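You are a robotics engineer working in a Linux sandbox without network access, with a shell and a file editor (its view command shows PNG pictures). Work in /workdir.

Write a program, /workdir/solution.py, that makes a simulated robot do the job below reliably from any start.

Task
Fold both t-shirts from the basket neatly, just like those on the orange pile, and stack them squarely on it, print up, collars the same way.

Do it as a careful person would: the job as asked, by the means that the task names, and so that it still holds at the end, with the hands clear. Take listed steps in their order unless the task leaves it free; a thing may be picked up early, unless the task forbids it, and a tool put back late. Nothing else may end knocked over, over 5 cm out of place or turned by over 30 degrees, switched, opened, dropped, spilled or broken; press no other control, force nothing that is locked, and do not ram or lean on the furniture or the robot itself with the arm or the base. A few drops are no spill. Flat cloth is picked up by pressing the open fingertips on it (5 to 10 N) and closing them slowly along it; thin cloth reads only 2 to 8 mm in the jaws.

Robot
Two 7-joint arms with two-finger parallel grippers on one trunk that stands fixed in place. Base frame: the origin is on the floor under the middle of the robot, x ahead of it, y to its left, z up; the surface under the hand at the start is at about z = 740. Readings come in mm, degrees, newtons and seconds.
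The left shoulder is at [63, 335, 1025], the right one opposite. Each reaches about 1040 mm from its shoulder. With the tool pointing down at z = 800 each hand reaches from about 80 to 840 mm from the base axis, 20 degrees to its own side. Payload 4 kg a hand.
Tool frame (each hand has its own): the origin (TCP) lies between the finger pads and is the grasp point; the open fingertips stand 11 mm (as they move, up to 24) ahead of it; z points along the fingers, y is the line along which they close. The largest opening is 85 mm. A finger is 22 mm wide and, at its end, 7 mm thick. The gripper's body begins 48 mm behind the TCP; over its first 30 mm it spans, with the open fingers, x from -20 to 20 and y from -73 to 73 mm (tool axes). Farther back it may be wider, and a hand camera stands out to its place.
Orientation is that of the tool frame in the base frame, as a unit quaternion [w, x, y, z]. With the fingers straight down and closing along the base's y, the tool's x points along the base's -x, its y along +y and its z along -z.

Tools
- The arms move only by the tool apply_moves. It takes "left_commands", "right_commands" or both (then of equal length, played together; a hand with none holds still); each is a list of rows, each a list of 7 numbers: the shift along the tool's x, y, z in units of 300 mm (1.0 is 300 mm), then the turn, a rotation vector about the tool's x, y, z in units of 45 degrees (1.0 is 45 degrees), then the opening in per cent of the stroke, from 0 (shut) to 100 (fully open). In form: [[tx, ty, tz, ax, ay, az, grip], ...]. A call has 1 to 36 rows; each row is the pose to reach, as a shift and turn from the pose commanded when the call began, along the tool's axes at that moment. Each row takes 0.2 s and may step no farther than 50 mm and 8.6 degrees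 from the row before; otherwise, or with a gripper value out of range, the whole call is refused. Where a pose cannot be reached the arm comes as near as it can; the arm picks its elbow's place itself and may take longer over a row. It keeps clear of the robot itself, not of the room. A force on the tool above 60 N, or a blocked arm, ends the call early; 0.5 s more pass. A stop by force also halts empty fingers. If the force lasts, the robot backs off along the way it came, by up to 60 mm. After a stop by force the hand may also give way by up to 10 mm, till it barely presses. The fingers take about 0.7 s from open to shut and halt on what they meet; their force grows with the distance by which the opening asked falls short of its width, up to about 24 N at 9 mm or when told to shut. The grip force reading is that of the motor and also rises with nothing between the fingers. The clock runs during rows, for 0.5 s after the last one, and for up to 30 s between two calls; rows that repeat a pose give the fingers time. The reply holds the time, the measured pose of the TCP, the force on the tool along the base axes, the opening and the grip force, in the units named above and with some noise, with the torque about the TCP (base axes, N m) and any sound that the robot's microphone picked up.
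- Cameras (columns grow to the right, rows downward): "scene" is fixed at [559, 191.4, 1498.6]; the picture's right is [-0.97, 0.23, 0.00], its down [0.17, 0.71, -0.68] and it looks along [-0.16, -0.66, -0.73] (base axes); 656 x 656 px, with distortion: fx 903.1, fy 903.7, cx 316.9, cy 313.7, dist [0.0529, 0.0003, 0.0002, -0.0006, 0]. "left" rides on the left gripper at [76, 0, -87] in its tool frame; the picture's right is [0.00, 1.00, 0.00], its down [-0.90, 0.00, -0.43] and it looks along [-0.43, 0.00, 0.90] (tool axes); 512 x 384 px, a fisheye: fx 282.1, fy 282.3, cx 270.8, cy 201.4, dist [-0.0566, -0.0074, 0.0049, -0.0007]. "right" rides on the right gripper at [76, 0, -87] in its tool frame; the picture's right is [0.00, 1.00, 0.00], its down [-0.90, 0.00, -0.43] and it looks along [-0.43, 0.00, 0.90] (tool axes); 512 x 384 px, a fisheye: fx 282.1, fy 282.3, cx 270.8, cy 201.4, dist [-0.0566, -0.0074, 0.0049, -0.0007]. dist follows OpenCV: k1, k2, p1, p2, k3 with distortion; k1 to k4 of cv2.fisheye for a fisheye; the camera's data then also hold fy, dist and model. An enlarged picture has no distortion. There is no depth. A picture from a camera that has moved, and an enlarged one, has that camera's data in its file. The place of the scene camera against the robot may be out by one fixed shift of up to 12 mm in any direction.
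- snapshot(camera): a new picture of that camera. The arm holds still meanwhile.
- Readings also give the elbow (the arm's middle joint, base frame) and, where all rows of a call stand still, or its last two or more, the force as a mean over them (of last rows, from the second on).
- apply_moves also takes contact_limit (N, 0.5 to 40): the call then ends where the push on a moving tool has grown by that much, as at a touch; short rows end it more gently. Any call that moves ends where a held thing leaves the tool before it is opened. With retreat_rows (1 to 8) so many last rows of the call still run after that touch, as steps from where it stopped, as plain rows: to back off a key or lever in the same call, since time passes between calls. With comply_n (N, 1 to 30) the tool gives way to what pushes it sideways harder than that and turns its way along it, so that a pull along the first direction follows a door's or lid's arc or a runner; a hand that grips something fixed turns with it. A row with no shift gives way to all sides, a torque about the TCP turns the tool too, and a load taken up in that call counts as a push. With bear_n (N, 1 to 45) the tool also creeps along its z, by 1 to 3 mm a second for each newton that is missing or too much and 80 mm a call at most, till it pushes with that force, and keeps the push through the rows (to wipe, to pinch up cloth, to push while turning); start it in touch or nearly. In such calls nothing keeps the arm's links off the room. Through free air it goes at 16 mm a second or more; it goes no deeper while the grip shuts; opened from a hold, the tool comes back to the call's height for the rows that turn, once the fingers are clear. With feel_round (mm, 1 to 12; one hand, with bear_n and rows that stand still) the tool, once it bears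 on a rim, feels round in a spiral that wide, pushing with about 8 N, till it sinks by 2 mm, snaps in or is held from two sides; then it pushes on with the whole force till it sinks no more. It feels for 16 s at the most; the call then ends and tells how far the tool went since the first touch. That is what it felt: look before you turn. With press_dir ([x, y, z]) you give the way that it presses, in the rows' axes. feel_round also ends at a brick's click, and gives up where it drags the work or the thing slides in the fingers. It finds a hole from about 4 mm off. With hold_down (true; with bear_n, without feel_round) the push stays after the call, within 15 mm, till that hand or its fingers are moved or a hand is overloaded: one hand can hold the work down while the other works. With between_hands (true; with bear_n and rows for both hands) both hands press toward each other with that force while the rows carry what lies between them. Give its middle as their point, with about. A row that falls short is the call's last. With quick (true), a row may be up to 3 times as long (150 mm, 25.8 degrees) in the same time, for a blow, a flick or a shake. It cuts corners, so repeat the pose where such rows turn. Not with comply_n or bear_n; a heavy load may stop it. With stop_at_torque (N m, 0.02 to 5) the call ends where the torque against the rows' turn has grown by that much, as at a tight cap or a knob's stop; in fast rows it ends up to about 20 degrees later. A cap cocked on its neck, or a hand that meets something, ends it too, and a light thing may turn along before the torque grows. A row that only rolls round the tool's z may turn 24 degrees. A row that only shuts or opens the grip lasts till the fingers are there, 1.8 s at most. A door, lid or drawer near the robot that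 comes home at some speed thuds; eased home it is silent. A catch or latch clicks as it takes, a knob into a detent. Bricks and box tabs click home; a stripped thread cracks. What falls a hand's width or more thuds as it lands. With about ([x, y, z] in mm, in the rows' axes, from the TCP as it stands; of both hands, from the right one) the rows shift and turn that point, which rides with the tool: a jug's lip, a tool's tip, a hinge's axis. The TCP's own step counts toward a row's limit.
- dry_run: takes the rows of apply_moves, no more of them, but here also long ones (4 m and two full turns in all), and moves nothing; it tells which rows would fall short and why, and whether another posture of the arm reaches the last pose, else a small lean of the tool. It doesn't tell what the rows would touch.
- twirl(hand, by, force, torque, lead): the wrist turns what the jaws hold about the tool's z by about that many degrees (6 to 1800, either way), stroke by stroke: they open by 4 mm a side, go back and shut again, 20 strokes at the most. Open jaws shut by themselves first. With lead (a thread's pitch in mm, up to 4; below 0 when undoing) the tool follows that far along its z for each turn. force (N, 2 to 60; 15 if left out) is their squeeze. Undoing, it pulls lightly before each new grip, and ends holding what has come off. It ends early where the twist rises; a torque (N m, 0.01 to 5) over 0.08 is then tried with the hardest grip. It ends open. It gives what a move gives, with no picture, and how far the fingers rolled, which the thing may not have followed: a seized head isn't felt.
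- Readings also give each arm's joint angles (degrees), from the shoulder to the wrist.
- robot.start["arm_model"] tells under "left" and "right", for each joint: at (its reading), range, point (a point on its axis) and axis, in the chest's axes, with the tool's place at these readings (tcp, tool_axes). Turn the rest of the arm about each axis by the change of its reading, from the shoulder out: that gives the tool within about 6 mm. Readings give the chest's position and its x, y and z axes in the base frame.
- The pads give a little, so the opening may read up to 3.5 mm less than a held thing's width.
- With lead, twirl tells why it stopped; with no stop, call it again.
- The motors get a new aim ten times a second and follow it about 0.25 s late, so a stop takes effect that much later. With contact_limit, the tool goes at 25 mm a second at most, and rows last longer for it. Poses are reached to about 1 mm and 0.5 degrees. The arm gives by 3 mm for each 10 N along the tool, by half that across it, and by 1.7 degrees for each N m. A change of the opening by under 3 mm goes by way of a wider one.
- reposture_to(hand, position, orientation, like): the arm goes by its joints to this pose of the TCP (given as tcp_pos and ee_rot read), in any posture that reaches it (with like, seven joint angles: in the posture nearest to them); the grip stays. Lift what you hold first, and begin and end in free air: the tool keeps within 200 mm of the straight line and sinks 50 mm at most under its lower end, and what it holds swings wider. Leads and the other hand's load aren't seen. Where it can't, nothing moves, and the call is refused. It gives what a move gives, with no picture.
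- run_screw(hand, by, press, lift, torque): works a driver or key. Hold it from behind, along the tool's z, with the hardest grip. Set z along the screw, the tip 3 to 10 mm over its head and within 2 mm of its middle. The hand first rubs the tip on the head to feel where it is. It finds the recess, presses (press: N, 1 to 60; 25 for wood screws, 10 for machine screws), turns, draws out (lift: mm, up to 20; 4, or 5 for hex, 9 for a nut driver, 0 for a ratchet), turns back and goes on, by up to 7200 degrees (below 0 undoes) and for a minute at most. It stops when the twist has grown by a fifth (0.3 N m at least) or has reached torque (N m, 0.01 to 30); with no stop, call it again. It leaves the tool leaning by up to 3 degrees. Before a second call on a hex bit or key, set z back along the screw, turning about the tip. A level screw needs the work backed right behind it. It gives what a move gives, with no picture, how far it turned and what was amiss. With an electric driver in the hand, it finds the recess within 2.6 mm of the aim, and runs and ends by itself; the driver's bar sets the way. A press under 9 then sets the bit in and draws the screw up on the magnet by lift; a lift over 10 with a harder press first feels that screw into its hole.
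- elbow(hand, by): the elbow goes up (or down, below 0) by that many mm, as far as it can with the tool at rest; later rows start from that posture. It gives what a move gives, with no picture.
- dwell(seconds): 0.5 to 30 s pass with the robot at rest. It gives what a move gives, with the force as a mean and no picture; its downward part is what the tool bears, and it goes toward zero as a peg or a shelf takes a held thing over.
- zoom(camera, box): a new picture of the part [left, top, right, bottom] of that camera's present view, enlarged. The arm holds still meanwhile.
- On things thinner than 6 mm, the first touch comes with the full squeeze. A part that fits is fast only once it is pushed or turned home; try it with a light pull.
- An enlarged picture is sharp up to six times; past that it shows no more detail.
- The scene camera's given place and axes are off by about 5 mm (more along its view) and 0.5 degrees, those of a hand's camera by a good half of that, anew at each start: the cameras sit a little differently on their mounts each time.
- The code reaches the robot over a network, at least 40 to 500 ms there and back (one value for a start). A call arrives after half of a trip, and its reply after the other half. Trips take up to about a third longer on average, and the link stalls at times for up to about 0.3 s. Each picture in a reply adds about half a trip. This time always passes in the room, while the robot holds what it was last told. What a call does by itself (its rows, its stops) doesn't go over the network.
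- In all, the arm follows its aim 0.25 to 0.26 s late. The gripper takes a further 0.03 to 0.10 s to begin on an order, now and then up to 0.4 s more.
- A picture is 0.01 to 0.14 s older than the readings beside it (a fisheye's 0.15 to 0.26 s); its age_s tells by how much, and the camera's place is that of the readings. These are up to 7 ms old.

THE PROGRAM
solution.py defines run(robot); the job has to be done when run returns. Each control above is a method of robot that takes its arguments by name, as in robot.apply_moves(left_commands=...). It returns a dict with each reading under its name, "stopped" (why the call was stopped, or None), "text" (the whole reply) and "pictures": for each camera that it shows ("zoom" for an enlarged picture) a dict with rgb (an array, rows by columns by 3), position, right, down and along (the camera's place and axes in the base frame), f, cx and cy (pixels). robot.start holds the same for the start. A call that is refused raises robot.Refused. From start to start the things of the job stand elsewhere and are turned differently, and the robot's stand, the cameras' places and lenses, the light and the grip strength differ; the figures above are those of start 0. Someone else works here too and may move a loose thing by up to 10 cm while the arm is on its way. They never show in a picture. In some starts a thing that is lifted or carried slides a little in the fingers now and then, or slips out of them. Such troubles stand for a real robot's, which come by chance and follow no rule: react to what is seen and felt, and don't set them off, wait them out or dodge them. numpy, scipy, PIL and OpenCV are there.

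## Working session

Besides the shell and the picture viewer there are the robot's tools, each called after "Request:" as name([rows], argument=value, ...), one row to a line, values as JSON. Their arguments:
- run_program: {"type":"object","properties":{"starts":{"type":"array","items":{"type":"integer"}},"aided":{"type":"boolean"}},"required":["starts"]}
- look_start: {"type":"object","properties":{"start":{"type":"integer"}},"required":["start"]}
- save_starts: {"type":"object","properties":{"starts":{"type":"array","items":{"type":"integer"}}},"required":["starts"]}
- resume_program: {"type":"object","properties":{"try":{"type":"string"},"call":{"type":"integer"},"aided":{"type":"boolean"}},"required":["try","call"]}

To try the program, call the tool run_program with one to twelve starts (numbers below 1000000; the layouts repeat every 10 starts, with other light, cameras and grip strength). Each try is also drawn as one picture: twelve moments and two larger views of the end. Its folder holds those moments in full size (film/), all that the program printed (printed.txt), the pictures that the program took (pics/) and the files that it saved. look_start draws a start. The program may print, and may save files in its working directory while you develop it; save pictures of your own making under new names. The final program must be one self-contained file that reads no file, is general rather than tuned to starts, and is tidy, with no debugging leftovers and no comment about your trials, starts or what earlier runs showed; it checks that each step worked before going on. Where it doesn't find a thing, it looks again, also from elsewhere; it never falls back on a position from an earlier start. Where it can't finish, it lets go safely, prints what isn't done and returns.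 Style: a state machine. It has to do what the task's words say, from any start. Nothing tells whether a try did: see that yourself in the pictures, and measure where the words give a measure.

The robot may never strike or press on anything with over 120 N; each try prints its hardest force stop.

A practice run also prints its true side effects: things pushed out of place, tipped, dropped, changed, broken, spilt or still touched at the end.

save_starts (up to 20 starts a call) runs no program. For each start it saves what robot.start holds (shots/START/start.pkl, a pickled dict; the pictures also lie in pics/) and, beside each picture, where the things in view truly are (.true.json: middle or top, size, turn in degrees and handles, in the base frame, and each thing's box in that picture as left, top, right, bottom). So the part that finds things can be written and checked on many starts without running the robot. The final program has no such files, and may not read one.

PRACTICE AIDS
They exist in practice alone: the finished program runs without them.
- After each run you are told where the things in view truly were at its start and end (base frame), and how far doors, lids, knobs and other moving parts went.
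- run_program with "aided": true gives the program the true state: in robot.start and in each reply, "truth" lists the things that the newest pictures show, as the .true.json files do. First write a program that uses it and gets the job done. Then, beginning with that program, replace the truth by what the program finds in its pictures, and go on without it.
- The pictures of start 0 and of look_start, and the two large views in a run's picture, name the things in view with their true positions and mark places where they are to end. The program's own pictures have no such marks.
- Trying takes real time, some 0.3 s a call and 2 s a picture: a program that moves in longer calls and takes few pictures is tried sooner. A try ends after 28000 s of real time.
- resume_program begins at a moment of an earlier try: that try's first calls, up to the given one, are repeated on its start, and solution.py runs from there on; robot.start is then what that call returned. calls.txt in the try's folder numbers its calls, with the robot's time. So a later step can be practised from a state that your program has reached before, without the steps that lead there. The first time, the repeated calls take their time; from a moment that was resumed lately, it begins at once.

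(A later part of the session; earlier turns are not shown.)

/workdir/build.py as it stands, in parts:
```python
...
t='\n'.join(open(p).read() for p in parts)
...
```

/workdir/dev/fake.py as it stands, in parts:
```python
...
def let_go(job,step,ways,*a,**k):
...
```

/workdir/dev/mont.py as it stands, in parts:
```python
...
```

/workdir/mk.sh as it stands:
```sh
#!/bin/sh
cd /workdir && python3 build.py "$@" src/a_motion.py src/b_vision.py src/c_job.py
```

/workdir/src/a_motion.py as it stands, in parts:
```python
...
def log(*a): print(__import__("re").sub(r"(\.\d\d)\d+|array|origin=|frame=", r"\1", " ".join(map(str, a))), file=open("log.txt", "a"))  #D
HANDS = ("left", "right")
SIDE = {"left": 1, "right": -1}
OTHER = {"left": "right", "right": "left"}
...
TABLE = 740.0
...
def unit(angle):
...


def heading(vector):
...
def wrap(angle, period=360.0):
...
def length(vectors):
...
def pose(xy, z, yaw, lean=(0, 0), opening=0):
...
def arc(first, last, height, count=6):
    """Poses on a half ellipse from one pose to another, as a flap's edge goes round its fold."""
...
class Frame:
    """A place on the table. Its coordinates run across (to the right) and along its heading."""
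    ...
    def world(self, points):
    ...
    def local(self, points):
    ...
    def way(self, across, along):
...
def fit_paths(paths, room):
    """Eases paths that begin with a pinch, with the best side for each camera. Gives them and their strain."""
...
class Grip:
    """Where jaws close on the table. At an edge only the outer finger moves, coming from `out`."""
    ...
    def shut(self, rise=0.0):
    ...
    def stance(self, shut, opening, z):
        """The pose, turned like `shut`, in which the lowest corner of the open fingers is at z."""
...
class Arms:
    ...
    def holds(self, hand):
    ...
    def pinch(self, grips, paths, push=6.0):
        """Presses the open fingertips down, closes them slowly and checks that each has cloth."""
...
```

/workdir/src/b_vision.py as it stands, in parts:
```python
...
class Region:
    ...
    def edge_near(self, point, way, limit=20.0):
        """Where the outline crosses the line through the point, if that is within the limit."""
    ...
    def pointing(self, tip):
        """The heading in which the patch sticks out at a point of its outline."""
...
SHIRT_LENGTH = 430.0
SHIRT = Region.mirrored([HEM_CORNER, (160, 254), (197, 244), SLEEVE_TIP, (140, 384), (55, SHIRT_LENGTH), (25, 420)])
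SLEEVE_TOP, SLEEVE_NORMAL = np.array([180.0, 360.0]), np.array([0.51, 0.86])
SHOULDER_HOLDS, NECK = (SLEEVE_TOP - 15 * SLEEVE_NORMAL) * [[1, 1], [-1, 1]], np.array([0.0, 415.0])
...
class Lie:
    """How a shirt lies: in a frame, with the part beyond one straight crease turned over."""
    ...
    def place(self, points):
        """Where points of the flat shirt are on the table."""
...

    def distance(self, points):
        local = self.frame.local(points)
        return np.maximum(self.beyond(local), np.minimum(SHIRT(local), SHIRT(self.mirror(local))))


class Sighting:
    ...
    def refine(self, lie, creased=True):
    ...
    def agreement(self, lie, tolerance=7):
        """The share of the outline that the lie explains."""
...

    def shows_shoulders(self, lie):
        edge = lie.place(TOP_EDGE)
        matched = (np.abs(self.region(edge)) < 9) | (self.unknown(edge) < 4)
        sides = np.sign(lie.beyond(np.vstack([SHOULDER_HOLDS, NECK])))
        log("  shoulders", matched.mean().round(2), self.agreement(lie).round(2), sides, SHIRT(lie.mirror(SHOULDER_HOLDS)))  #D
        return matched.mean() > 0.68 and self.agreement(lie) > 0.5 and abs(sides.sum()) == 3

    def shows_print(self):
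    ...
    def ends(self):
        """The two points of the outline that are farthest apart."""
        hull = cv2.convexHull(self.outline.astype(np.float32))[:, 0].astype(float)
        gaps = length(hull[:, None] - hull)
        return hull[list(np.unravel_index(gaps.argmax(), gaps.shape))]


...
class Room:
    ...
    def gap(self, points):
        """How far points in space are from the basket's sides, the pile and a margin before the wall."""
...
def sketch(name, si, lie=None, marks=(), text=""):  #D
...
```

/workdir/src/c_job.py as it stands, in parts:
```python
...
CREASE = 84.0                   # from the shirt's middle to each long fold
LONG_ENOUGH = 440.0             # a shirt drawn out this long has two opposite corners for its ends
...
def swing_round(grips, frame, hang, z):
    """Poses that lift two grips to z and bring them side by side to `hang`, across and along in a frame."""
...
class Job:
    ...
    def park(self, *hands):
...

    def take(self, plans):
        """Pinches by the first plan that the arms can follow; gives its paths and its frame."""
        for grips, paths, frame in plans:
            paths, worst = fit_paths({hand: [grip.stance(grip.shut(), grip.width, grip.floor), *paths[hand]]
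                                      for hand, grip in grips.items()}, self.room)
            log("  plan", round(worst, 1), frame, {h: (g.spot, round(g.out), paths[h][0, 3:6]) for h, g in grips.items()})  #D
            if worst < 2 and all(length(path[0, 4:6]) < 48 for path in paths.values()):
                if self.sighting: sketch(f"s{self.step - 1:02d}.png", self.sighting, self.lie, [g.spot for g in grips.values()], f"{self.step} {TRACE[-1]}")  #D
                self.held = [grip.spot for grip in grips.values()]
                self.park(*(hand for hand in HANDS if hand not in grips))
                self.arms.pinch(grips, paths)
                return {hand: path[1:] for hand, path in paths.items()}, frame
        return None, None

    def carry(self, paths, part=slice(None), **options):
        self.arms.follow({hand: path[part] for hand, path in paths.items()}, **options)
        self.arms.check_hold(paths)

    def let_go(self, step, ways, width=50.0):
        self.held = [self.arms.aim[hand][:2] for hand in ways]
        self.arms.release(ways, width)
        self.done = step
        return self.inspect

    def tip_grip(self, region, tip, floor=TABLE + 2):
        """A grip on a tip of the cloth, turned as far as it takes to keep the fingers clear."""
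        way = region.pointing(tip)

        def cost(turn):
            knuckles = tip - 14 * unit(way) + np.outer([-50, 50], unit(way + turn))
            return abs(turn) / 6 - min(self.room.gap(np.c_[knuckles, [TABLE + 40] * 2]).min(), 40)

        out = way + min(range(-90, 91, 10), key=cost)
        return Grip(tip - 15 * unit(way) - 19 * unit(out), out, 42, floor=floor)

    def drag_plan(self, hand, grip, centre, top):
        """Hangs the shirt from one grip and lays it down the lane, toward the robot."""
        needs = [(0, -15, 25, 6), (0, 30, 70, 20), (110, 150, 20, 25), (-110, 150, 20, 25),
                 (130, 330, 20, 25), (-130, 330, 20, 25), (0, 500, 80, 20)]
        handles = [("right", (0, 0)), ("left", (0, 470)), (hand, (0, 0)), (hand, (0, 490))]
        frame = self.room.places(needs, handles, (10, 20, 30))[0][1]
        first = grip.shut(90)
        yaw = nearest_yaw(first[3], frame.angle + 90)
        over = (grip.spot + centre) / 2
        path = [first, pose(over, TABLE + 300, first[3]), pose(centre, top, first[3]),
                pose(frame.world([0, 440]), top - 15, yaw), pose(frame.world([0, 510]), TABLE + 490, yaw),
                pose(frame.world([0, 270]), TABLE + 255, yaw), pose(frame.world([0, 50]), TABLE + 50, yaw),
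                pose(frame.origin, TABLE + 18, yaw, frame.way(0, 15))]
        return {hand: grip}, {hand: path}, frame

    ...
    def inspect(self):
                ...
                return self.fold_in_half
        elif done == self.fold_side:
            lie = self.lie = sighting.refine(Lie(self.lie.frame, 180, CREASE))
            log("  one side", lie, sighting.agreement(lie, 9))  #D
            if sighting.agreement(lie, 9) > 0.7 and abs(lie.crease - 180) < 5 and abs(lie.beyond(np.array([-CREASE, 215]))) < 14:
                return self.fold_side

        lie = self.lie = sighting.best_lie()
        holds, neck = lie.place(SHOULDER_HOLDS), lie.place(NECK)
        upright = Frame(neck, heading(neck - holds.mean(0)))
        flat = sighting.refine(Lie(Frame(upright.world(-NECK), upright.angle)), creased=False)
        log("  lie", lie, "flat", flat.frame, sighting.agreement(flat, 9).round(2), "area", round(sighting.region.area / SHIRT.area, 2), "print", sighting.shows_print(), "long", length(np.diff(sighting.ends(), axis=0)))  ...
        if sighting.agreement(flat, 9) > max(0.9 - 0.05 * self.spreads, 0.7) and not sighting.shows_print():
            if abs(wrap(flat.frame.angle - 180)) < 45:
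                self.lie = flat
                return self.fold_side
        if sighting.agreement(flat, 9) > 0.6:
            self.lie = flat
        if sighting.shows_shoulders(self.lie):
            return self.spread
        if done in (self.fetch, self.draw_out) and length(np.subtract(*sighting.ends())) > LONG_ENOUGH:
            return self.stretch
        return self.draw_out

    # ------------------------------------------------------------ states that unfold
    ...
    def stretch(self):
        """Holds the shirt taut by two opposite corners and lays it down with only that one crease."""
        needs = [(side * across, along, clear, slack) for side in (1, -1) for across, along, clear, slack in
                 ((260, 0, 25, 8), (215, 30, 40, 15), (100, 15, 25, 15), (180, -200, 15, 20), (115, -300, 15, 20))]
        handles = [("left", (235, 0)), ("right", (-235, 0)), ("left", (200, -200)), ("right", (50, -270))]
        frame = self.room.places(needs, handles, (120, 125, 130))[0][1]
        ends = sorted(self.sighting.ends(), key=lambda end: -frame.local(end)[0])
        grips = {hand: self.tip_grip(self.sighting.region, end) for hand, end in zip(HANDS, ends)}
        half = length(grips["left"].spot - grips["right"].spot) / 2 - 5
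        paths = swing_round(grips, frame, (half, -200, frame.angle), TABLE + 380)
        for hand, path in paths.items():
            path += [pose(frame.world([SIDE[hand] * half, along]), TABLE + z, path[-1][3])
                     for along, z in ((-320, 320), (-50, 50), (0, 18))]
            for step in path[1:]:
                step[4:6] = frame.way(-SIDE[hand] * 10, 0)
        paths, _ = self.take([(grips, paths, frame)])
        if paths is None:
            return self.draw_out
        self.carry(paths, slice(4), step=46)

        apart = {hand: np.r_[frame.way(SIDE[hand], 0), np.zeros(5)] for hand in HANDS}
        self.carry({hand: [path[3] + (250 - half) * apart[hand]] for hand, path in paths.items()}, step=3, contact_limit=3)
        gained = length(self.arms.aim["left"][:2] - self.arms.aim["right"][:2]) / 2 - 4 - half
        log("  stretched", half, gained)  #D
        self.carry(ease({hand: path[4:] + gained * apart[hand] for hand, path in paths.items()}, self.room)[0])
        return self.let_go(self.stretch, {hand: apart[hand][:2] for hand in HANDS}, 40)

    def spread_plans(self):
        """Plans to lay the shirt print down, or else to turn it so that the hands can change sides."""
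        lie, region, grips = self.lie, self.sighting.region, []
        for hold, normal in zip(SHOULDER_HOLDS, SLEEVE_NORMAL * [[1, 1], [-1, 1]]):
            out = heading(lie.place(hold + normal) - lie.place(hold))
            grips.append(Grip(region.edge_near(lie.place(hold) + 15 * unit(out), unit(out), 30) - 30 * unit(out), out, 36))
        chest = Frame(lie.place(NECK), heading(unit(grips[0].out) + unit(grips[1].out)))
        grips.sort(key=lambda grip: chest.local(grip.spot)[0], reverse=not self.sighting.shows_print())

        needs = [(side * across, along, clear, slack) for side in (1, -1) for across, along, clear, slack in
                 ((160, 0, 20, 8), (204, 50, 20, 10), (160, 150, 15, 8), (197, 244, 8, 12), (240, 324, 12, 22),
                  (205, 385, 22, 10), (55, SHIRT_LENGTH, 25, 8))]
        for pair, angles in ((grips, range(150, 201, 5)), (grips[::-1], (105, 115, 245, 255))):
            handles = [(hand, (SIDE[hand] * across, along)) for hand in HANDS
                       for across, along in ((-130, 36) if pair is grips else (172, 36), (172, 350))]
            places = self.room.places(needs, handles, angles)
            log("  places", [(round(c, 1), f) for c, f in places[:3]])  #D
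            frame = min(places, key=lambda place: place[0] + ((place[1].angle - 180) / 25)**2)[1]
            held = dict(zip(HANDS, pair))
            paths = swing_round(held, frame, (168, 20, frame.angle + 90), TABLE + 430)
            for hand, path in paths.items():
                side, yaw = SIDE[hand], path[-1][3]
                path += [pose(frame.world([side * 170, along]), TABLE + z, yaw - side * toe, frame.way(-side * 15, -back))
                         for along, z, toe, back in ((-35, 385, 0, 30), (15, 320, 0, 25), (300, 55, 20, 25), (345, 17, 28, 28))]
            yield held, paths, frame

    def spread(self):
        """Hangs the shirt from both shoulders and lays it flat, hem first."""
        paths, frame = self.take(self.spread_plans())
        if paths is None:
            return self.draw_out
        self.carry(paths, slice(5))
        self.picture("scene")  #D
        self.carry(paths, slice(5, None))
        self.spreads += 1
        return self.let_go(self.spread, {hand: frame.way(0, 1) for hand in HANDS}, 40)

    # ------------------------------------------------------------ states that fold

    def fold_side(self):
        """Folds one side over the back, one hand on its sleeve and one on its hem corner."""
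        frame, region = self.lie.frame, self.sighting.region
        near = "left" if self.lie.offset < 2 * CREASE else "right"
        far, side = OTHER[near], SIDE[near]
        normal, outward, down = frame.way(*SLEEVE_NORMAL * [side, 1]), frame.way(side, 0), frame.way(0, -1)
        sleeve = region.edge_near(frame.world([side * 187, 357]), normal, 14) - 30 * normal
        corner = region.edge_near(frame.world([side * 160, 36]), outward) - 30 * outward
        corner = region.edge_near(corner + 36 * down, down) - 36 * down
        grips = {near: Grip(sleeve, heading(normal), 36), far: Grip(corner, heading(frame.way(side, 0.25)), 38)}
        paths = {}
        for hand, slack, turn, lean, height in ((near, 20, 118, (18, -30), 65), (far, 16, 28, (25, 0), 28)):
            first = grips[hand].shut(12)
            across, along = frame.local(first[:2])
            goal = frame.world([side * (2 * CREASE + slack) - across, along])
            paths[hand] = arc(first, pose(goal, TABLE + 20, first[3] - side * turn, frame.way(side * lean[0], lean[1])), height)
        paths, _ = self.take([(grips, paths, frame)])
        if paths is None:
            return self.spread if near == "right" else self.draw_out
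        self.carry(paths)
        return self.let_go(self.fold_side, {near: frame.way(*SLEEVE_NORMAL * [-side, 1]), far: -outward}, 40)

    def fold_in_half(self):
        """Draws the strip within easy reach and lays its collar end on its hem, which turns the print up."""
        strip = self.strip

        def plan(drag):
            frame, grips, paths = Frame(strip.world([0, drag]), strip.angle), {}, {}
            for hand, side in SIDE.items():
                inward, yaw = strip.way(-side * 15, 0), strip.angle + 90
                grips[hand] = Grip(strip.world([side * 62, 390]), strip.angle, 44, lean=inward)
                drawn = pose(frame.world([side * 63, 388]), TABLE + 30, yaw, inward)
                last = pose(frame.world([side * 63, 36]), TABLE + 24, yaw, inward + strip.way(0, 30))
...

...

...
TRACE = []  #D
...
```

```bash
cd /workdir && cat > dev/ed.py <<'E'
class Ed:
    def __init__(s,p): s.p='/workdir/src/'+p; s.t=open(s.p).read()
    def __call__(s,a,b):
        assert s.t.count(a)==1,(s.t.count(a),a)
        s.t=s.t.replace(a,b); s.save()
    def span(s,a,b,new):
        assert s.t.count(a)==1,(s.t.count(a),a)
        i=s.t.index(a); j=s.t.index(b,i); s.t=s.t[:i]+new+s.t[j:]; s.save()
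    def save(s): open(s.p,'w').write(s.t)
A,B,C=Ed('a_motion.py'),Ed('b_vision.py'),Ed('c_job.py')
E
PYTHONPATH=dev python3 - <<'E'
from ed import *
C.span('    def take(self, plans):','    def carry(','''    def take(self, plans):
        """Pinches by the first plan that is easy for the arms, else by the least hard one.

        A plan is the grips, the paths that follow and a frame. Gives the eased paths and that frame.
        """
        tried = []
        for grips, paths, frame in itertools.islice(plans, 8):
            paths, worst = fit_paths({hand: [grip.stance(grip.shut(), grip.width, grip.floor), *paths[hand]]
                                      for hand, grip in grips.items()}, self.room)
            hardness = worst + max(0, *(length(path[0, 4:6]) - 34 for path in paths.values())) / 6
            log("  plan", round(hardness, 1), round(worst, 1), frame, {h: (g.spot.round(), round(g.out), paths[h][0, 3:6].round()) for h, g in grips.items()})  #D
            tried.append((hardness, grips, paths, frame))
            if hardness < 1:
                break
        hardness, grips, paths, frame = min(tried, key=lambda plan: plan[0])
        if hardness > 3:
            return None, None
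        if self.sighting: sketch(f"s{self.step - 1:02d}.png", self.sighting, self.lie, [g.spot for g in grips.values()], f"{self.step} {TRACE[-1]}")  #D
        self.held = [grip.spot for grip in grips.values()]
        self.park(*(hand for hand in HANDS if hand not in grips))
        self.arms.pinch(grips, paths)
        return {hand: path[1:] for hand, path in paths.items()}, frame

''')
C.span('    def tip_grip(','    def drag_plan(','''    def edge_grip(self, edge, way, width=36.0, floor=TABLE + 2):
        """A grip just inside an edge that faces `way`, turned as far as it takes to keep the fingers clear."""
        middle = edge - (width / 2 - 6) * unit(way)

        def cost(turn):
            knuckles = middle + np.outer([-1, 1], unit(way + turn)) * (width / 2 + 15)
            return abs(turn) / 6 - min(self.room.gap(np.c_[knuckles, [TABLE + 40] * 2]).min(), 32)

        out = way + min(range(-90, 91, 10), key=cost)
        return Grip(middle - width / 2 * unit(out), out, width, floor=floor)

    def tip_grip(self, region, tip, floor=TABLE + 2):
        return self.edge_grip(tip, region.pointing(tip), 42, floor)

''')
C.span('    def spread_plans(self):','    # ------------------------------------------------------------ states that fold','''    def spread(self):
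        """Hangs the shirt from both shoulders and lays it flat, hem first and print down."""
        lie, region, pair = self.lie, self.sighting.region, []
        for hold, normal in zip(SHOULDER_HOLDS, SLEEVE_NORMAL * [[1, 1], [-1, 1]]):
            out = heading(lie.place(hold + normal) - lie.place(hold))
            pair.append(self.edge_grip(region.edge_near(lie.place(hold) + 15 * unit(out), unit(out), 30), out))
        pair.sort(key=lambda grip: lie.upright().local(grip.spot)[0], reverse=not self.sighting.shows_print())
        grips = dict(zip(HANDS, pair))

        def plan(frame):
            paths = swing_round(grips, frame, (168, 40, frame.angle + 90), TABLE + 430)
            for hand, path in paths.items():
                side, yaw = SIDE[hand], path[-1][3]
                path += [pose(frame.world([side * 168, along]), TABLE + z, yaw - side * toe, frame.way(-side * 10, -back))
                         for along, z, toe, back in ((-30, 385, 0, 30), (15, 320, 0, 25), (300, 55, 15, 25), (345, 17, 22, 28))]
            return grips, paths, frame

        needs = [(side * across, along, clear, slack) for side in (1, -1) for across, along, clear, slack in
                 ((160, 0, 20, 8), (185, 45, 25, 8), (160, 150, 15, 8), (197, 244, 8, 12), (240, 324, 10, 14),
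                  (178, 350, 34, 4), (205, 390, 20, 12), (110, 405, 15, 12), (55, SHIRT_LENGTH, 20, 10))]
        handles = [(hand, (side * across, along)) for hand, side in SIDE.items()
                   for across, along in ((130, 36), (172, 350), (-172, 330), (-130, 130))]
        places = self.room.places(needs, handles, range(165, 201, 5))
        places.sort(key=lambda place: place[0] + ((place[1].angle - 180) / 15)**2)
        log("  places", [(round(c, 1), f) for c, f in places[:2]])  #D
        paths, frame = self.take(plan(frame) for _, frame in places[:3])
        if paths is None:
            return self.stretch
        self.carry(paths, slice(5))
        self.carry(paths, slice(5, None))
        self.spreads += 1
        return self.let_go(self.spread, {hand: frame.way(0, 1) for hand in HANDS}, 40)

''')
C.span('        frame, region = self.lie.frame, self.sighting.region\n        near = ','    def fold_in_half(','''        frame, region = self.lie.frame, self.sighting.region
        own = "left" if self.lie.offset < 2 * CREASE else "right"
        side = SIDE[own]
        normal, outward, down = frame.way(*SLEEVE_NORMAL * [side, 1]), frame.way(side, 0), frame.way(0, -1)
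        sleeve = self.edge_grip(region.edge_near(frame.world([side * 187, 357]), normal, 14), heading(normal))
        hem = frame.local(region.edge_near(frame.world([side * 125, 0]), down))[1]
        corner = self.edge_grip(region.edge_near(frame.world([side * 160, hem + 42]), outward), heading(frame.way(side, 0.25)), 38)

        def plan(hands):
            grips, paths = dict(zip(hands, (sleeve, corner))), {}
            for hand, slack, lean, height in zip(hands, (20, 16), (35, 25), (65, 28)):
                first = grips[hand].shut(12)
                across, along = frame.local(first[:2])
                turn = wrap(2 * (frame.angle - grips[hand].out) - side * 90) - side * 90
                goal = frame.world([side * (2 * CREASE + slack) - across, along])
                paths[hand] = arc(first, pose(goal, TABLE + 20, first[3] + turn, lean * unit(grips[hand].out + turn)), height)
            return grips, paths, {hand: unit(2 * frame.angle - grip.out) for hand, grip in grips.items()}

        paths, ways = self.take(map(plan, ((own, OTHER[own]), (OTHER[own], own))))
        if paths is None:
            return self.spread if own == "right" else self.draw_out
        self.carry(paths)
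        return self.let_go(self.fold_side, ways, 40)

''')
C('''        holds, neck = lie.place(SHOULDER_HOLDS), lie.place(NECK)
        upright = Frame(neck, heading(neck - holds.mean(0)))
        flat = sighting.refine(Lie(Frame(upright.world(-NECK), upright.angle)), creased=False)
''','''        flat = sighting.refine(Lie(lie.upright()), creased=False)
''')
C('''        if sighting.agreement(flat, 9) > max(0.9 - 0.05 * self.spreads, 0.7) and not sighting.shows_print():
            if abs(wrap(flat.frame.angle - 180)) < 45:
                self.lie = flat
                return self.fold_side
        if sighting.agreement(flat, 9) > 0.6:
            self.lie = flat
''','''        log("  cover", sighting.cover(flat))  #D
        if sighting.cover(flat) > 0.9:
            self.lie = flat
            smooth = sighting.agreement(flat, 9) > max(0.9 - 0.06 * self.spreads, 0.66)
            if smooth and abs(wrap(flat.frame.angle - 180)) < 45 and not sighting.shows_print():
                return self.fold_side
''')
C('''        if done in (self.fetch, self.draw_out) and length(np.subtract(*sighting.ends())) > LONG_ENOUGH:
            return self.stretch
        return self.draw_out
''','''        return self.stretch if done in (self.fetch, self.draw_out) else self.draw_out
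''')
C('''        grips = {hand: self.tip_grip(self.sighting.region, end)''','''        if length(ends[0] - ends[1]) < LONG_ENOUGH:
            return self.draw_out
        grips = {hand: self.tip_grip(self.sighting.region, end)''')
C("A plan is the grips, the paths that follow and a frame. Gives the eased paths and that frame.","A plan is the grips, the paths that follow and a note. Gives the eased paths and that note.")
C.t=C.t.replace('''for grips, paths, frame in itertools''','for grips, paths, note in itertools').replace('round(worst, 1), frame,','round(worst, 1), note,').replace('tried.append((hardness, grips, paths, frame))','tried.append((hardness, grips, paths, note))').replace('hardness, grips, paths, frame = min','hardness, grips, paths, note = min').replace('for hand, path in paths.items()}, frame\n','for hand, path in paths.items()}, note\n'); C.save()
B('''    def distance(self, points):
''','''    def upright(self):
        """The frame of a flat shirt that has its shoulders where this one has."""
        neck = self.place(NECK)
        chest = Frame(neck, heading(neck - self.place(NECK - [0, 20])))
        return Frame(chest.world(-NECK), chest.angle)

    def distance(self, points):
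''')
B('''    def shows_shoulders(''','''    def cover(self, lie):
        """The share of the lie that has cloth on it, as far as can be told."""
        points = lie.place(SHIRT.points[::11])
        return np.mean(np.minimum(self.region(points), self.unknown(points)) < 2)

    def shows_shoulders(''')
B('''        """The two points of the outline that are farthest apart."""''','''        """The two points of the outline that are farthest apart, rather on the far left and near right."""''')
B('gaps = length(hull[:, None] - hull)\n','gaps = length(hull[:, None] - hull) + 0.08 * (hull[:, None] - hull) @ unit(45)\n')
E
./mk.sh; rm -rf /tmp/fake*; export OMP_NUM_THREADS=1; (python3 dev/fake.py 00 11 20 21 30 31 40 & python3 dev/fake.py 61 70 71 80 91 22 52; wait) | cut -c1-150;  grep -H "plan" /tmp/fake*/log.txt | awk '$3>1' | cut -c10-230 | sort -u | head -24; grep -H -m1 places /tmp/fake*/log.txt | cut -c10-80
```

```text
61 survey fetch stretch spread fold_side fold_side fold_in_half stack check_pile t=250 real=23
70 survey fetch stretch spread fold_side fold_side fold_in_half stack check_pile t=253 real=24
71 survey fetch stretch spread fold_side fold_side fold_in_half stack check_pile t=252 real=25
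80 survey fetch stretch spread fold_side fold_side fold_in_half stack check_pile t=254 real=22
91 survey fetch stretch spread fold_side fold_side fold_in_half stack check_pile t=247 real=25
22 survey fetch stretch spread spread stretch draw_out stretch spread spread stretch draw_out stretch spread t=454 real=61
52 survey fetch stretch spread draw_out stretch spread draw_out stretch spread draw_out stretch t=879 real=67
Not done: 1 of 1 shirts are not folded and stacked.
00 survey fetch stretch spread fold_side fold_side fold_in_half stack check_pile t=248 real=23
11 survey fetch stretch spread fold_side fold_side fold_in_half stack check_pile t=251 real=25
20 survey fetch stretch spread fold_side fold_side fold_in_half stack check_pile t=248 real=24
21 survey fetch stretch spread fold_side fold_side fold_in_half stack check_pile t=249 real=23
30 survey fetch stretch spread draw_out stretch spread draw_out stretch spread draw_out stretch t=828 real=68
Not done: 1 of 1 shirts are not folded and stacked.
31 survey fetch stretch spread draw_out stretch spread draw_out stretch spread draw_out stretch t=825 real=72
Not done: 1 of 1 shirts are not folded and stacked.
40 survey fetch stretch spread fold_side fold_side fold_in_half stack check_pile t=250 real=23
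20/log.txt:  plan 1.8 1.2 {'left': ([-0.2, -1. ]), 'right': ([ 0.1, -1. ])} {'left': (([438., 190.]), 139, ([409.,  -4.,  -7.])), 'right': (([737., 263.]), 124, ([394.,  28.,  24.]))}
21/log.txt:  plan 1.8 1.2 {'left': ([-0.2, -1. ]), 'right': ([ 0.1, -1. ])} {'left': (([438., 190.]), 139, ([409.,  -4.,  -7.])), 'right': (([737., 263.]), 124, ([394.,  28.,  24.]))}
22/log.txt:  plan 1.8 1.2 {'left': ([-0.2, -1. ]), 'right': ([ 0.1, -1. ])} {'left': (([438., 190.]), 139, ([409.,  -4.,  -7.])), 'right': (([737., 263.]), 124, ([394.,  28.,  24.]))}
22/log.txt:  plan 10.5 10.5 Frame(([810., 120.]), angle=195) {'left': (([ 557., -124.]), -149, ([-59.,   5., -19.])), 'right': (([438., 186.]), 149, ([419.,   1., -14.]))}
22/log.txt:  plan 13.0 13.0 Frame(([810., 120.]), angle=195) {'left': (([ 557., -124.]), -149, ([-59.,   3., -18.])), 'right': (([438., 186.]), 149, ([419.,   0., -14.]))}
22/log.txt:  plan 5.1 5.1 Frame(([590., 180.]), angle=130) {'left': (([742., 268.]), 64, ([334.,  18.,  -9.])), 'right': (([ 585., -148.]), -89, ([1., 3., 2.]))}
22/log.txt:  plan 8.6 8.6 Frame(([900.,  30.]), angle=180) {'left': (([ 557., -124.]), -149, ([-59.,   5., -15.])), 'right': (([438., 186.]), 149, ([419.,   1., -15.]))}
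22/log.txt:  plan 8.8 8.8 Frame(([900.,  30.]), angle=180) {'left': (([ 557., -124.]), -149, ([-59.,   5., -15.])), 'right': (([438., 186.]), 149, ([419.,   1., -15.]))}
22/log.txt:  plan 9.1 9.1 Frame(([810., 150.]), angle=200) {'left': (([ 557., -124.]), -149, ([-59.,   6., -19.])), 'right': (([438., 186.]), 149, ([419.,   2., -15.]))}
22/log.txt:  plan 9.1 9.1 Frame(([810., 150.]), angle=200) {'left': (([ 557., -124.]), -149, ([-59.,   6., -20.])), 'right': (([438., 186.]), 149, ([419.,   2., -15.]))}
70/log.txt:  plan 1.3 0.1 {'left': ([-0.9, -0.4]), 'right': ([-0.4, -0.9])} {'left': (([545., 197.]), 139, ([409.,  -7.,  -9.])), 'right': (([833., 104.]), 94, ([364.,  41.,   4.]))}
70/log.txt:  plan 7.6 7.0 {'right': ([-0.9, -0.4]), 'left': ([-0.4, -0.9])} {'right': (([545., 197.]), 139, ([409.,  18., -10.])), 'left': (([833., 104.]), 94, ([364.,  37.,  -7.]))}
71/log.txt:  plan 1.3 0.1 {'left': ([-0.9, -0.4]), 'right': ([-0.4, -0.9])} {'left': (([545., 197.]), 139, ([409.,  -7.,  -9.])), 'right': (([833., 104.]), 94, ([364.,  41.,   4.]))}
71/log.txt:  plan 7.6 7.0 {'right': ([-0.9, -0.4]), 'left': ([-0.4, -0.9])} {'right': (([545., 197.]), 139, ([409.,  18., -10.])), 'left': (([833., 104.]), 94, ([364.,  37.,  -7.]))}
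91/log.txt:  plan 1.6 0.3 {'left': ([-0.6, -0.8]), 'right': ([-0.1, -1. ])} {'left': (([464., 229.]), 149, ([419.,  -5., -10.])), 'right': (([766., 245.]), 114, ([384.,  37.,  20.]))}
00/log.txt:  places [(2.5, Frame(([760., -80.]), angle=180)), (2.5, Fra
11/log.txt:  places [(2.7, Frame(([800.,  40.]), angle=195)), (3.5, Fra
20/log.txt:  places [(10.9, Frame(([810., 150.]), angle=200)), (15.2, F
21/log.txt:  places [(10.9, Frame(([810., 150.]), angle=200)), (15.2, F
22/log.txt:  places [(10.9, Frame(([810., 150.]), angle=200)), (15.2, F
30/log.txt:  places [(2.8, Frame(([710., 130.]), angle=170)), (3.3, Fra
31/log.txt:  places [(2.8, Frame(([710., 130.]), angle=170)), (3.3, Fra
40/log.txt:  places [(2.9, Frame(([750.,  90.]), angle=195)), (2.9, Fra
52/log.txt:  places [(2.7, Frame(([680., 130.]), angle=165)), (2.8, Fra
61/log.txt:  places [(2.3, Frame(([710.,  20.]), angle=190)), (2.3, Fra
70/log.txt:  places [(3.1, Frame(([840., -30.]), angle=170)), (3.5, Fra
71/log.txt:  places [(3.1, Frame(([840., -30.]), angle=170)), (3.5, Fra
80/log.txt:  places [(3.3, Frame(([800.,  60.]), angle=200)), (4.1, Fra
91/log.txt:  places [(3.7, Frame(([820., 120.]), angle=190)), (3.7, Fra
```

```bash
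cd /workdir && PYTHONPATH=dev python3 - <<'E'
from ed import *
B('''        for angle in angles:
            axes = Frame(0, angle).axes()''','''        middle = [*needs[:, :2].mean(0), 0, 10]
        needs = np.vstack([middle + share * (needs - middle) for share in (0.3, 0.65, 1)])
        for angle in angles:
            axes = Frame(0, angle).axes()''')
E
./mk.sh; rm -rf /tmp/fake*; export OMP_NUM_THREADS=1; (python3 dev/fake.py 30 31 & python3 dev/fake.py 502 32; wait) | cut -c1-200;  grep -H "plan" /tmp/fake*/log.txt | awk '$3>1' | cut -c10-200 | sort -u | head -12; grep -H -m1 places /tmp/fake*/log.txt | cut -c10-80; grep -c "" /tmp/fake502/log.txt; python3 dev/mont.py view/a.png 4 330 /tmp/fake30/s*.png
```

```text
30 survey fetch stretch spread fold_side fold_side fold_in_half stack check_pile t=248 real=27
31 survey fetch stretch spread fold_side fold_side fold_in_half stack check_pile t=248 real=27
502 survey fetch stretch spread fold_side fold_side fold_in_half stack check_pile fetch stretch spread fold_side fold_side fold_in_half stack check_pile t=503 real=46
32 survey fetch stretch spread spread stretch spread spread stretch spread fold_side fold_side fold_in_half t=387 real=57
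30/log.txt:  plan 1.4 0.2 {'left': ([-0.6, -0.8]), 'right': ([-0.4, -0.9])} {'left': (([586., 122.]), 109, ([379.,   5.,  -0.])), 'right': (([883.,  34.]), 94, ([364.,  41.,   5.]))}
30/log.txt:  plan 3.4 3.4 {'right': ([-0.6, -0.8]), 'left': ([-0.4, -0.9])} {'right': (([586., 122.]), 109, ([379.,  26.,  18.])), 'left': (([883.,  34.]), 94, ([364.,  32.,  -3.]))}
30/log.txt:  plan 4.5 1.2 {'right': ([-0.8,  0.7]), 'left': ([-0.1,  1. ])} {'right': (([ 535., -212.]), -159, ([-69.,  -8.,  25.])), 'left': (([ 836., -224.]), -114, ([-24.,  48., -24.]))}
31/log.txt:  plan 1.4 0.2 {'left': ([-0.6, -0.8]), 'right': ([-0.4, -0.9])} {'left': (([586., 122.]), 109, ([379.,   5.,  -0.])), 'right': (([883.,  34.]), 94, ([364.,  41.,   5.]))}
31/log.txt:  plan 3.4 3.4 {'right': ([-0.6, -0.8]), 'left': ([-0.4, -0.9])} {'right': (([586., 122.]), 109, ([379.,  26.,  18.])), 'left': (([883.,  34.]), 94, ([364.,  32.,  -3.]))}
31/log.txt:  plan 4.5 1.2 {'right': ([-0.8,  0.7]), 'left': ([-0.1,  1. ])} {'right': (([ 535., -212.]), -159, ([-69.,  -8.,  25.])), 'left': (([ 836., -224.]), -114, ([-24.,  48., -24.]))}
32/log.txt:  plan 1.4 0.2 {'left': ([-0.6, -0.8]), 'right': ([-0.4, -0.9])} {'left': (([586., 122.]), 109, ([379.,   5.,  -0.])), 'right': (([883.,  34.]), 94, ([364.,  41.,   5.]))}
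32/log.txt:  plan 16.8 16.8 Frame(([ 880., -130.]), angle=165) {'left': (([ 532., -205.]), -159, ([111.,  16.,  11.])), 'right': (([582., 116.]), 109, ([379.,   8.,  11.]))}
32/log.txt:  plan 17.4 17.4 Frame(([ 890., -100.]), angle=170) {'left': (([ 532., -205.]), -159, ([111.,   6.,   6.])), 'right': (([582., 116.]), 109, ([379.,  11.,   6.]))}
32/log.txt:  plan 2.5 0.1 Frame(([490.,  60.]), angle=130) {'left': (([889.,  36.]), 37, ([307.,  30., -38.])), 'right': (([ 558., -262.]), -179, ([-89.,   0.,  -6.]))}
32/log.txt:  plan 3.4 3.4 {'right': ([-0.6, -0.8]), 'left': ([-0.4, -0.9])} {'right': (([586., 122.]), 109, ([379.,  26.,  18.])), 'left': (([883.,  34.]), 94, ([364.,  32.,  -3.]))}
32/log.txt:  plan 4.5 1.2 {'right': ([-0.8,  0.7]), 'left': ([-0.1,  1. ])} {'right': (([ 535., -212.]), -159, ([-69.,  -8.,  25.])), 'left': (([ 836., -224.]), -114, ([-24.,  48., -24.]))}
30/log.txt:  places [(9.4, Frame(([ 890., -100.]), angle=170)), (9.6, F
31/log.txt:  places [(9.4, Frame(([ 890., -100.]), angle=170)), (9.6, F
32/log.txt:  places [(9.4, Frame(([ 890., -100.]), angle=170)), (9.6, F
502/log.txt:  places [(2.8, Frame(([690., -20.]), angle=195)), (4.0, Fr
291
```

View /workdir/view/a.png

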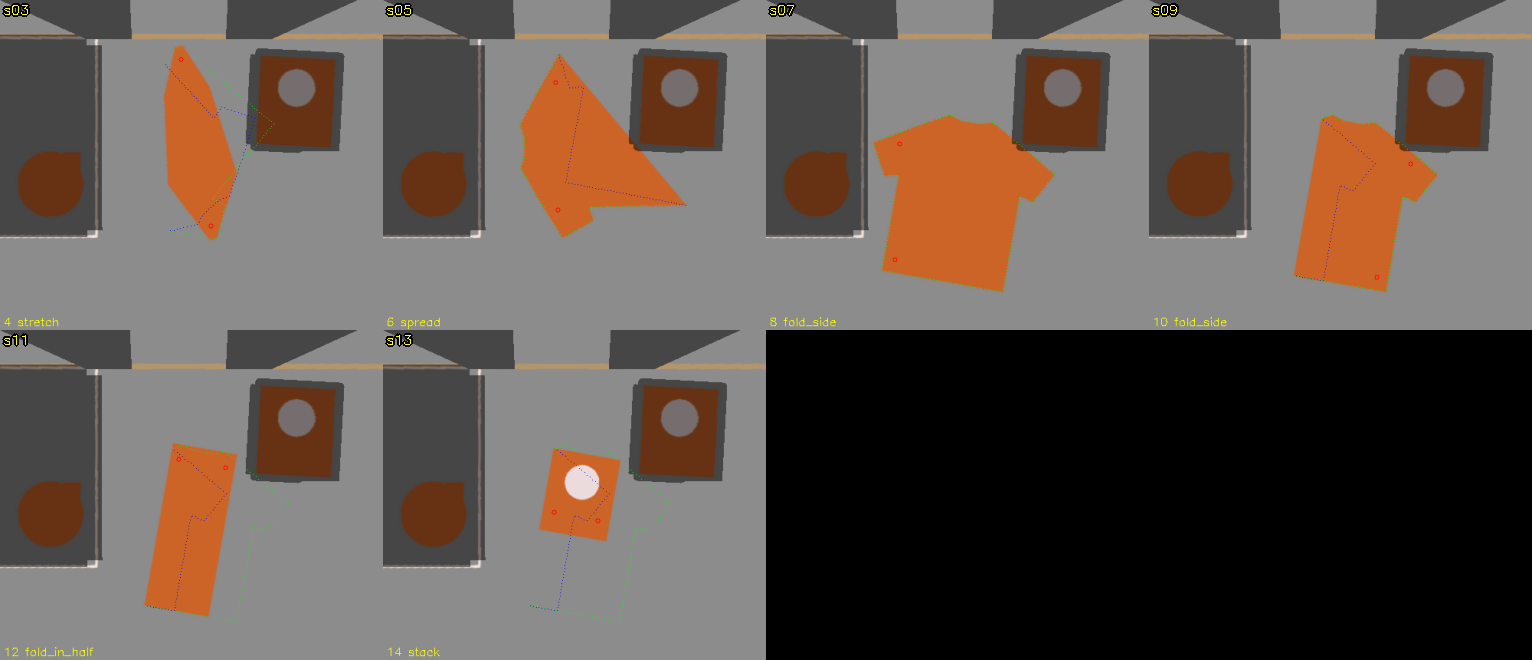

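Request:
run_program(starts=[0,1,2,3,4,6], aided=true)

```text
start 0: the program ran to its end; ended at 353 s after 123 calls; force stops 0; side effects: none; picture: runs/017_start0/film.png
truly, at the start (base frame, mm): orange t-shirt middle [575.0, -460.0, 770.0], its own corners (two of the hem, then the upper outer ends) [[557.0, -452.0, 745.0], [591.0, -511.0, 745.0], [612.0, -548.0, 749.0], [510.0, -386.0, 745.0]], the middle of its top edge [574.0, -575.0, 745.0], 24% lying open; orange t-shirt middle [336.0, -465.0, 766.0], its own corners (two of the hem, then the upper outer ends) [[388.0, -459.0, 749.0], [369.0, -467.0, 746.0], [299.0, -407.0, 745.0], [420.0, -545.0, 745.0]], the middle of its top edge [287.0, -509.0, 746.0], 22% lying open; shirt basket middle [460.0, -475.0, 765.0], turned -91.0 degrees; folded orange t-shirt middle [386.0, 256.0, 771.0], turned -66.0 degrees; folded orange t-shirt middle [393.0, 263.0, 750.0], turned -68.0 degrees
truly, at the end (base frame, mm): orange t-shirt middle [575.0, -460.0, 770.0], its own corners (two of the hem, then the upper outer ends) [[557.0, -452.0, 745.0], [591.0, -511.0, 745.0], [612.0, -548.0, 749.0], [510.0, -386.0, 745.0]], the middle of its top edge [574.0, -575.0, 745.0], 24% lying open; orange t-shirt middle [510.0, 80.0, 747.0], its own corners (two of the hem, then the upper outer ends) [[251.0, -9.0, 757.0], [532.0, -102.0, 744.0], [703.0, 140.0, 741.0], [509.0, -44.0, 741.0]], the middle of its top edge [647.0, 154.0, 742.0], 53% lying open; folded orange t-shirt middle [386.0, 256.0, 771.0], turned -66.0 degrees; folded orange t-shirt middle [393.0, 263.0, 750.0], turned -68.0 degrees
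survey fetch stretch draw_out stretch spread draw_out stretch draw_out t=353 real=1554
Not done: 2 of 2 shirts are not folded and stacked.

start 1: the program ran to its end; ended at 354 s after 123 calls; force stops 0; side effects: none; picture: runs/017_start1/film.png
truly, at the start (base frame, mm): orange t-shirt middle [719.0, -410.0, 770.0], its own corners (two of the hem, then the upper outer ends) [[702.0, -402.0, 745.0], [736.0, -460.0, 745.0], [757.0, -497.0, 749.0], [654.0, -336.0, 745.0]], the middle of its top edge [719.0, -525.0, 745.0], 24% lying open; orange t-shirt middle [480.0, -415.0, 766.0], its own corners (two of the hem, then the upper outer ends) [[532.0, -409.0, 749.0], [513.0, -417.0, 746.0], [443.0, -357.0, 745.0], [564.0, -494.0, 745.0]], the middle of its top edge [432.0, -459.0, 746.0], 23% lying open; shirt basket middle [605.0, -424.0, 765.0], turned -91.0 degrees
truly, at the end (base frame, mm): orange t-shirt middle [719.0, -410.0, 770.0], its own corners (two of the hem, then the upper outer ends) [[702.0, -402.0, 745.0], [736.0, -460.0, 745.0], [757.0, -497.0, 749.0], [654.0, -336.0, 745.0]], the middle of its top edge [719.0, -525.0, 745.0], 24% lying open; orange t-shirt middle [618.0, 73.0, 746.0], its own corners (two of the hem, then the upper outer ends) [[394.0, -44.0, 750.0], [658.0, -21.0, 747.0], [766.0, 302.0, 760.0], [606.0, -138.0, 748.0]], the middle of its top edge [770.0, 59.0, 742.0], 62% lying open; folded orange t-shirt middle [521.0, 285.0, 771.0], turned -68.0 degrees; folded orange t-shirt middle [529.0, 293.0, 750.0], turned -71.0 degrees
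survey fetch stretch draw_out stretch draw_out stretch draw_out stretch spread stretch spread t=354 real=1552
Not done: 2 of 2 shirts are not folded and stacked.

start 2: the program ran to its end; ended at 377 s after 133 calls; force stops 0; side effects: none; picture: runs/017_start2/film.png
truly, at the start (base frame, mm): orange t-shirt middle [732.0, -304.0, 770.0], its own corners (two of the hem, then the upper outer ends) [[715.0, -297.0, 745.0], [750.0, -355.0, 745.0], [772.0, -391.0, 749.0], [665.0, -232.0, 745.0]], the middle of its top edge [734.0, -419.0, 745.0], 24% lying open; orange t-shirt middle [493.0, -315.0, 766.0], its own corners (two of the hem, then the upper outer ends) [[545.0, -308.0, 749.0], [526.0, -316.0, 746.0], [455.0, -258.0, 745.0], [579.0, -392.0, 745.0]], the middle of its top edge [446.0, -360.0, 746.0], 23% lying open; shirt basket middle [618.0, -322.0, 765.0], turned -89.0 degrees; folded orange t-shirt middle [520.0, 342.0, 771.0], turned -69.0 degrees
truly, at the end (base frame, mm): orange t-shirt middle [732.0, -304.0, 770.0], its own corners (two of the hem, then the upper outer ends) [[715.0, -297.0, 745.0], [750.0, -355.0, 745.0], [772.0, -391.0, 749.0], [665.0, -232.0, 745.0]], the middle of its top edge [734.0, -419.0, 745.0], 24% lying open; orange t-shirt middle [659.0, 21.0, 751.0], its own corners (two of the hem, then the upper outer ends) [[756.0, 195.0, 744.0], [658.0, 209.0, 742.0], [639.0, -108.0, 752.0], [753.0, 54.0, 761.0]], the middle of its top edge [622.0, -162.0, 743.0], 58% lying open; folded orange t-shirt middle [520.0, 342.0, 771.0], turned -69.0 degrees; folded orange t-shirt middle [528.0, 350.0, 750.0], turned -71.0 degrees
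survey fetch stretch draw_out !a hand has no cloth recover draw_out stretch draw_out stretch draw_out !a hand has no cloth recover draw_out stretch draw_out spread draw_out t=376 real=1565
Not done: 2 of 2 shirts are not folded and stacked.

start 3: the program ran to its end; ended at 412 s after 136 calls; force stops 0; side effects: none; picture: runs/017_start3/film.png
truly, at the start (base frame, mm): orange t-shirt middle [633.0, -411.0, 770.0], its own corners (two of the hem, then the upper outer ends) [[616.0, -403.0, 745.0], [650.0, -461.0, 745.0], [672.0, -498.0, 749.0], [568.0, -337.0, 745.0]], the middle of its top edge [634.0, -526.0, 745.0], 24% lying open; orange t-shirt middle [394.0, -418.0, 766.0], its own corners (two of the hem, then the upper outer ends) [[446.0, -411.0, 749.0], [427.0, -419.0, 746.0], [357.0, -360.0, 745.0], [479.0, -496.0, 745.0]], the middle of its top edge [346.0, -462.0, 746.0], 22% lying open; shirt basket middle [519.0, -426.0, 765.0], turned -90.0 degrees; folded orange t-shirt middle [423.0, 188.0, 771.0], turned -93.0 degrees
truly, at the end (base frame, mm): orange t-shirt middle [634.0, -411.0, 770.0], its own corners (two of the hem, then the upper outer ends) [[616.0, -403.0, 745.0], [650.0, -461.0, 745.0], [672.0, -498.0, 749.0], [568.0, -337.0, 745.0]], the middle of its top edge [634.0, -526.0, 745.0], 24% lying open; orange t-shirt middle [548.0, 59.0, 749.0], its own corners (two of the hem, then the upper outer ends) [[293.0, -54.0, 756.0], [574.0, -131.0, 742.0], [737.0, 140.0, 748.0], [616.0, -46.0, 749.0]], the middle of its top edge [626.0, 203.0, 756.0], 48% lying open; folded orange t-shirt middle [423.0, 188.0, 771.0], turned -93.0 degrees; folded orange t-shirt middle [433.0, 189.0, 750.0], turned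 -95.0 degrees
survey fetch stretch draw_out stretch !a hand has no cloth recover draw_out stretch draw_out stretch draw_out t=411 real=1704
Not done: 2 of 2 shirts are not folded and stacked.

start 4: the program ran to its end; ended at 350 s after 122 calls; force stops 0; side effects: none; picture: runs/017_start4/film.png
truly, at the start (base frame, mm): orange t-shirt middle [676.0, -356.0, 770.0], its own corners (two of the hem, then the upper outer ends) [[658.0, -349.0, 745.0], [693.0, -407.0, 745.0], [715.0, -443.0, 749.0], [609.0, -284.0, 745.0]], the middle of its top edge [677.0, -471.0, 745.0], 24% lying open; orange t-shirt middle [437.0, -366.0, 766.0], its own corners (two of the hem, then the upper outer ends) [[489.0, -359.0, 749.0], [470.0, -367.0, 746.0], [399.0, -309.0, 745.0], [522.0, -444.0, 745.0]], the middle of its top edge [389.0, -410.0, 746.0], 23% lying open; shirt basket middle [561.0, -373.0, 765.0], turned -90.0 degrees
truly, at the end (base frame, mm): orange t-shirt middle [676.0, -356.0, 770.0], its own corners (two of the hem, then the upper outer ends) [[658.0, -349.0, 745.0], [693.0, -407.0, 745.0], [715.0, -443.0, 749.0], [609.0, -284.0, 745.0]], the middle of its top edge [677.0, -471.0, 745.0], 24% lying open; orange t-shirt middle [571.0, 84.0, 747.0], its own corners (two of the hem, then the upper outer ends) [[727.0, 290.0, 742.0], [666.0, 47.0, 742.0], [344.0, -12.0, 744.0], [751.0, -14.0, 741.0]], the middle of its top edge [495.0, -70.0, 742.0], 59% lying open; folded orange t-shirt middle [490.0, 315.0, 771.0], turned -88.0 degrees; folded orange t-shirt middle [500.0, 320.0, 750.0], turned -90.0 degrees
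survey fetch stretch draw_out stretch draw_out stretch draw_out stretch spread t=349 real=1622
Not done: 2 of 2 shirts are not folded and stacked.

start 6: the program ran to its end; ended at 348 s after 124 calls; force stops 0; side effects: none; picture: runs/017_start6/film.png
truly, at the start (base frame, mm): orange t-shirt middle [631.0, -410.0, 770.0], its own corners (two of the hem, then the upper outer ends) [[614.0, -403.0, 745.0], [648.0, -461.0, 745.0], [669.0, -498.0, 749.0], [566.0, -337.0, 745.0]], the middle of its top edge [631.0, -525.0, 745.0], 24% lying open; orange t-shirt middle [392.0, -416.0, 766.0], its own corners (two of the hem, then the upper outer ends) [[444.0, -410.0, 749.0], [425.0, -418.0, 746.0], [355.0, -359.0, 745.0], [477.0, -495.0, 745.0]], the middle of its top edge [344.0, -460.0, 746.0], 23% lying open; shirt basket middle [517.0, -425.0, 765.0], turned -90.0 degrees
truly, at the end (base frame, mm): orange t-shirt middle [523.0, 39.0, 747.0], its own corners (two of the hem, then the upper outer ends) [[285.0, -85.0, 764.0], [537.0, 34.0, 757.0], [682.0, 241.0, 748.0], [574.0, -181.0, 751.0]], the middle of its top edge [693.0, 44.0, 742.0], 63% lying open; orange t-shirt middle [392.0, -416.0, 766.0], its own corners (two of the hem, then the upper outer ends) [[444.0, -410.0, 749.0], [425.0, -418.0, 746.0], [355.0, -359.0, 745.0], [477.0, -495.0, 745.0]], the middle of its top edge [344.0, -460.0, 746.0], 23% lying open; folded orange t-shirt middle [457.0, 284.0, 771.0], turned -75.0 degrees; folded orange t-shirt middle [467.0, 296.0, 750.0], turned -77.0 degrees
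survey fetch stretch spread draw_out stretch spread stretch spread stretch spread t=347 real=1560
Not done: 2 of 2 shirts are not folded and stacked.
```

```bash
cd /workdir && cat > dev/sk.py <<'E'
#!/usr/bin/env python3
"""sk.py run [starts..] : sketches, one block of rows per start; env N cols, H height, FROM/TO index"""
import sys,glob,cv2,os,numpy as np
run=sys.argv[1]; N=int(os.environ.get('N',10)); H=int(os.environ.get('H',200)); a=int(os.environ.get('FROM',0)); b=int(os.environ.get('TO',99))
ds=[f'runs/{run}_start{s}' for s in sys.argv[2:]] or sorted(glob.glob(f'runs/{run}_start*'))
rows=[]
for d in ds:
    ims=[]
    for f in sorted(glob.glob(d+'/s[0-9]*.png'),key=lambda f:int(os.path.basename(f)[1:-4]))[a:b]:
        im=cv2.imread(f); lab=im[408:430,:150].copy(); im=im[15:415,70:450].copy(); im[-30:,:200]=cv2.resize(lab,(200,30)); cv2.putText(im,d.split('start')[1],(280,392),0,.8,(255,255,255),2)
        ims.append(cv2.resize(im,(H*380//400,H),interpolation=cv2.INTER_AREA))
    if not ims: continue
    while len(ims)%N: ims.append(ims[0]*0)
    rows+=[np.hstack(ims[i:i+N]) for i in range(0,len(ims),N)]
cv2.imwrite('view/a.png',np.vstack(rows))
E
N=7 TO=7 H=270 python3 dev/sk.py 017; grep -h stretched runs/017_*/log.txt | tr '\n' ';'
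```

```text
  stretched 183.28 39.17;  stretched 201.95 34.78;  stretched 189.85 34.32;  stretched 185.73 37.59;  stretched 192.99 52.76;  stretched 208.57 37.03;  stretched 186.61 36.88;  stretched 199.62 31.96;  stretched 191.22 35.35;  stretched 181.97 39.21;  stretched 200.57 37.74;  stretched 204.16 39.21;  stretched 190.81 40.53;  stretched 213.61 32.08;  stretched 220.48 25.06;  stretched 225.56 19.67;
```

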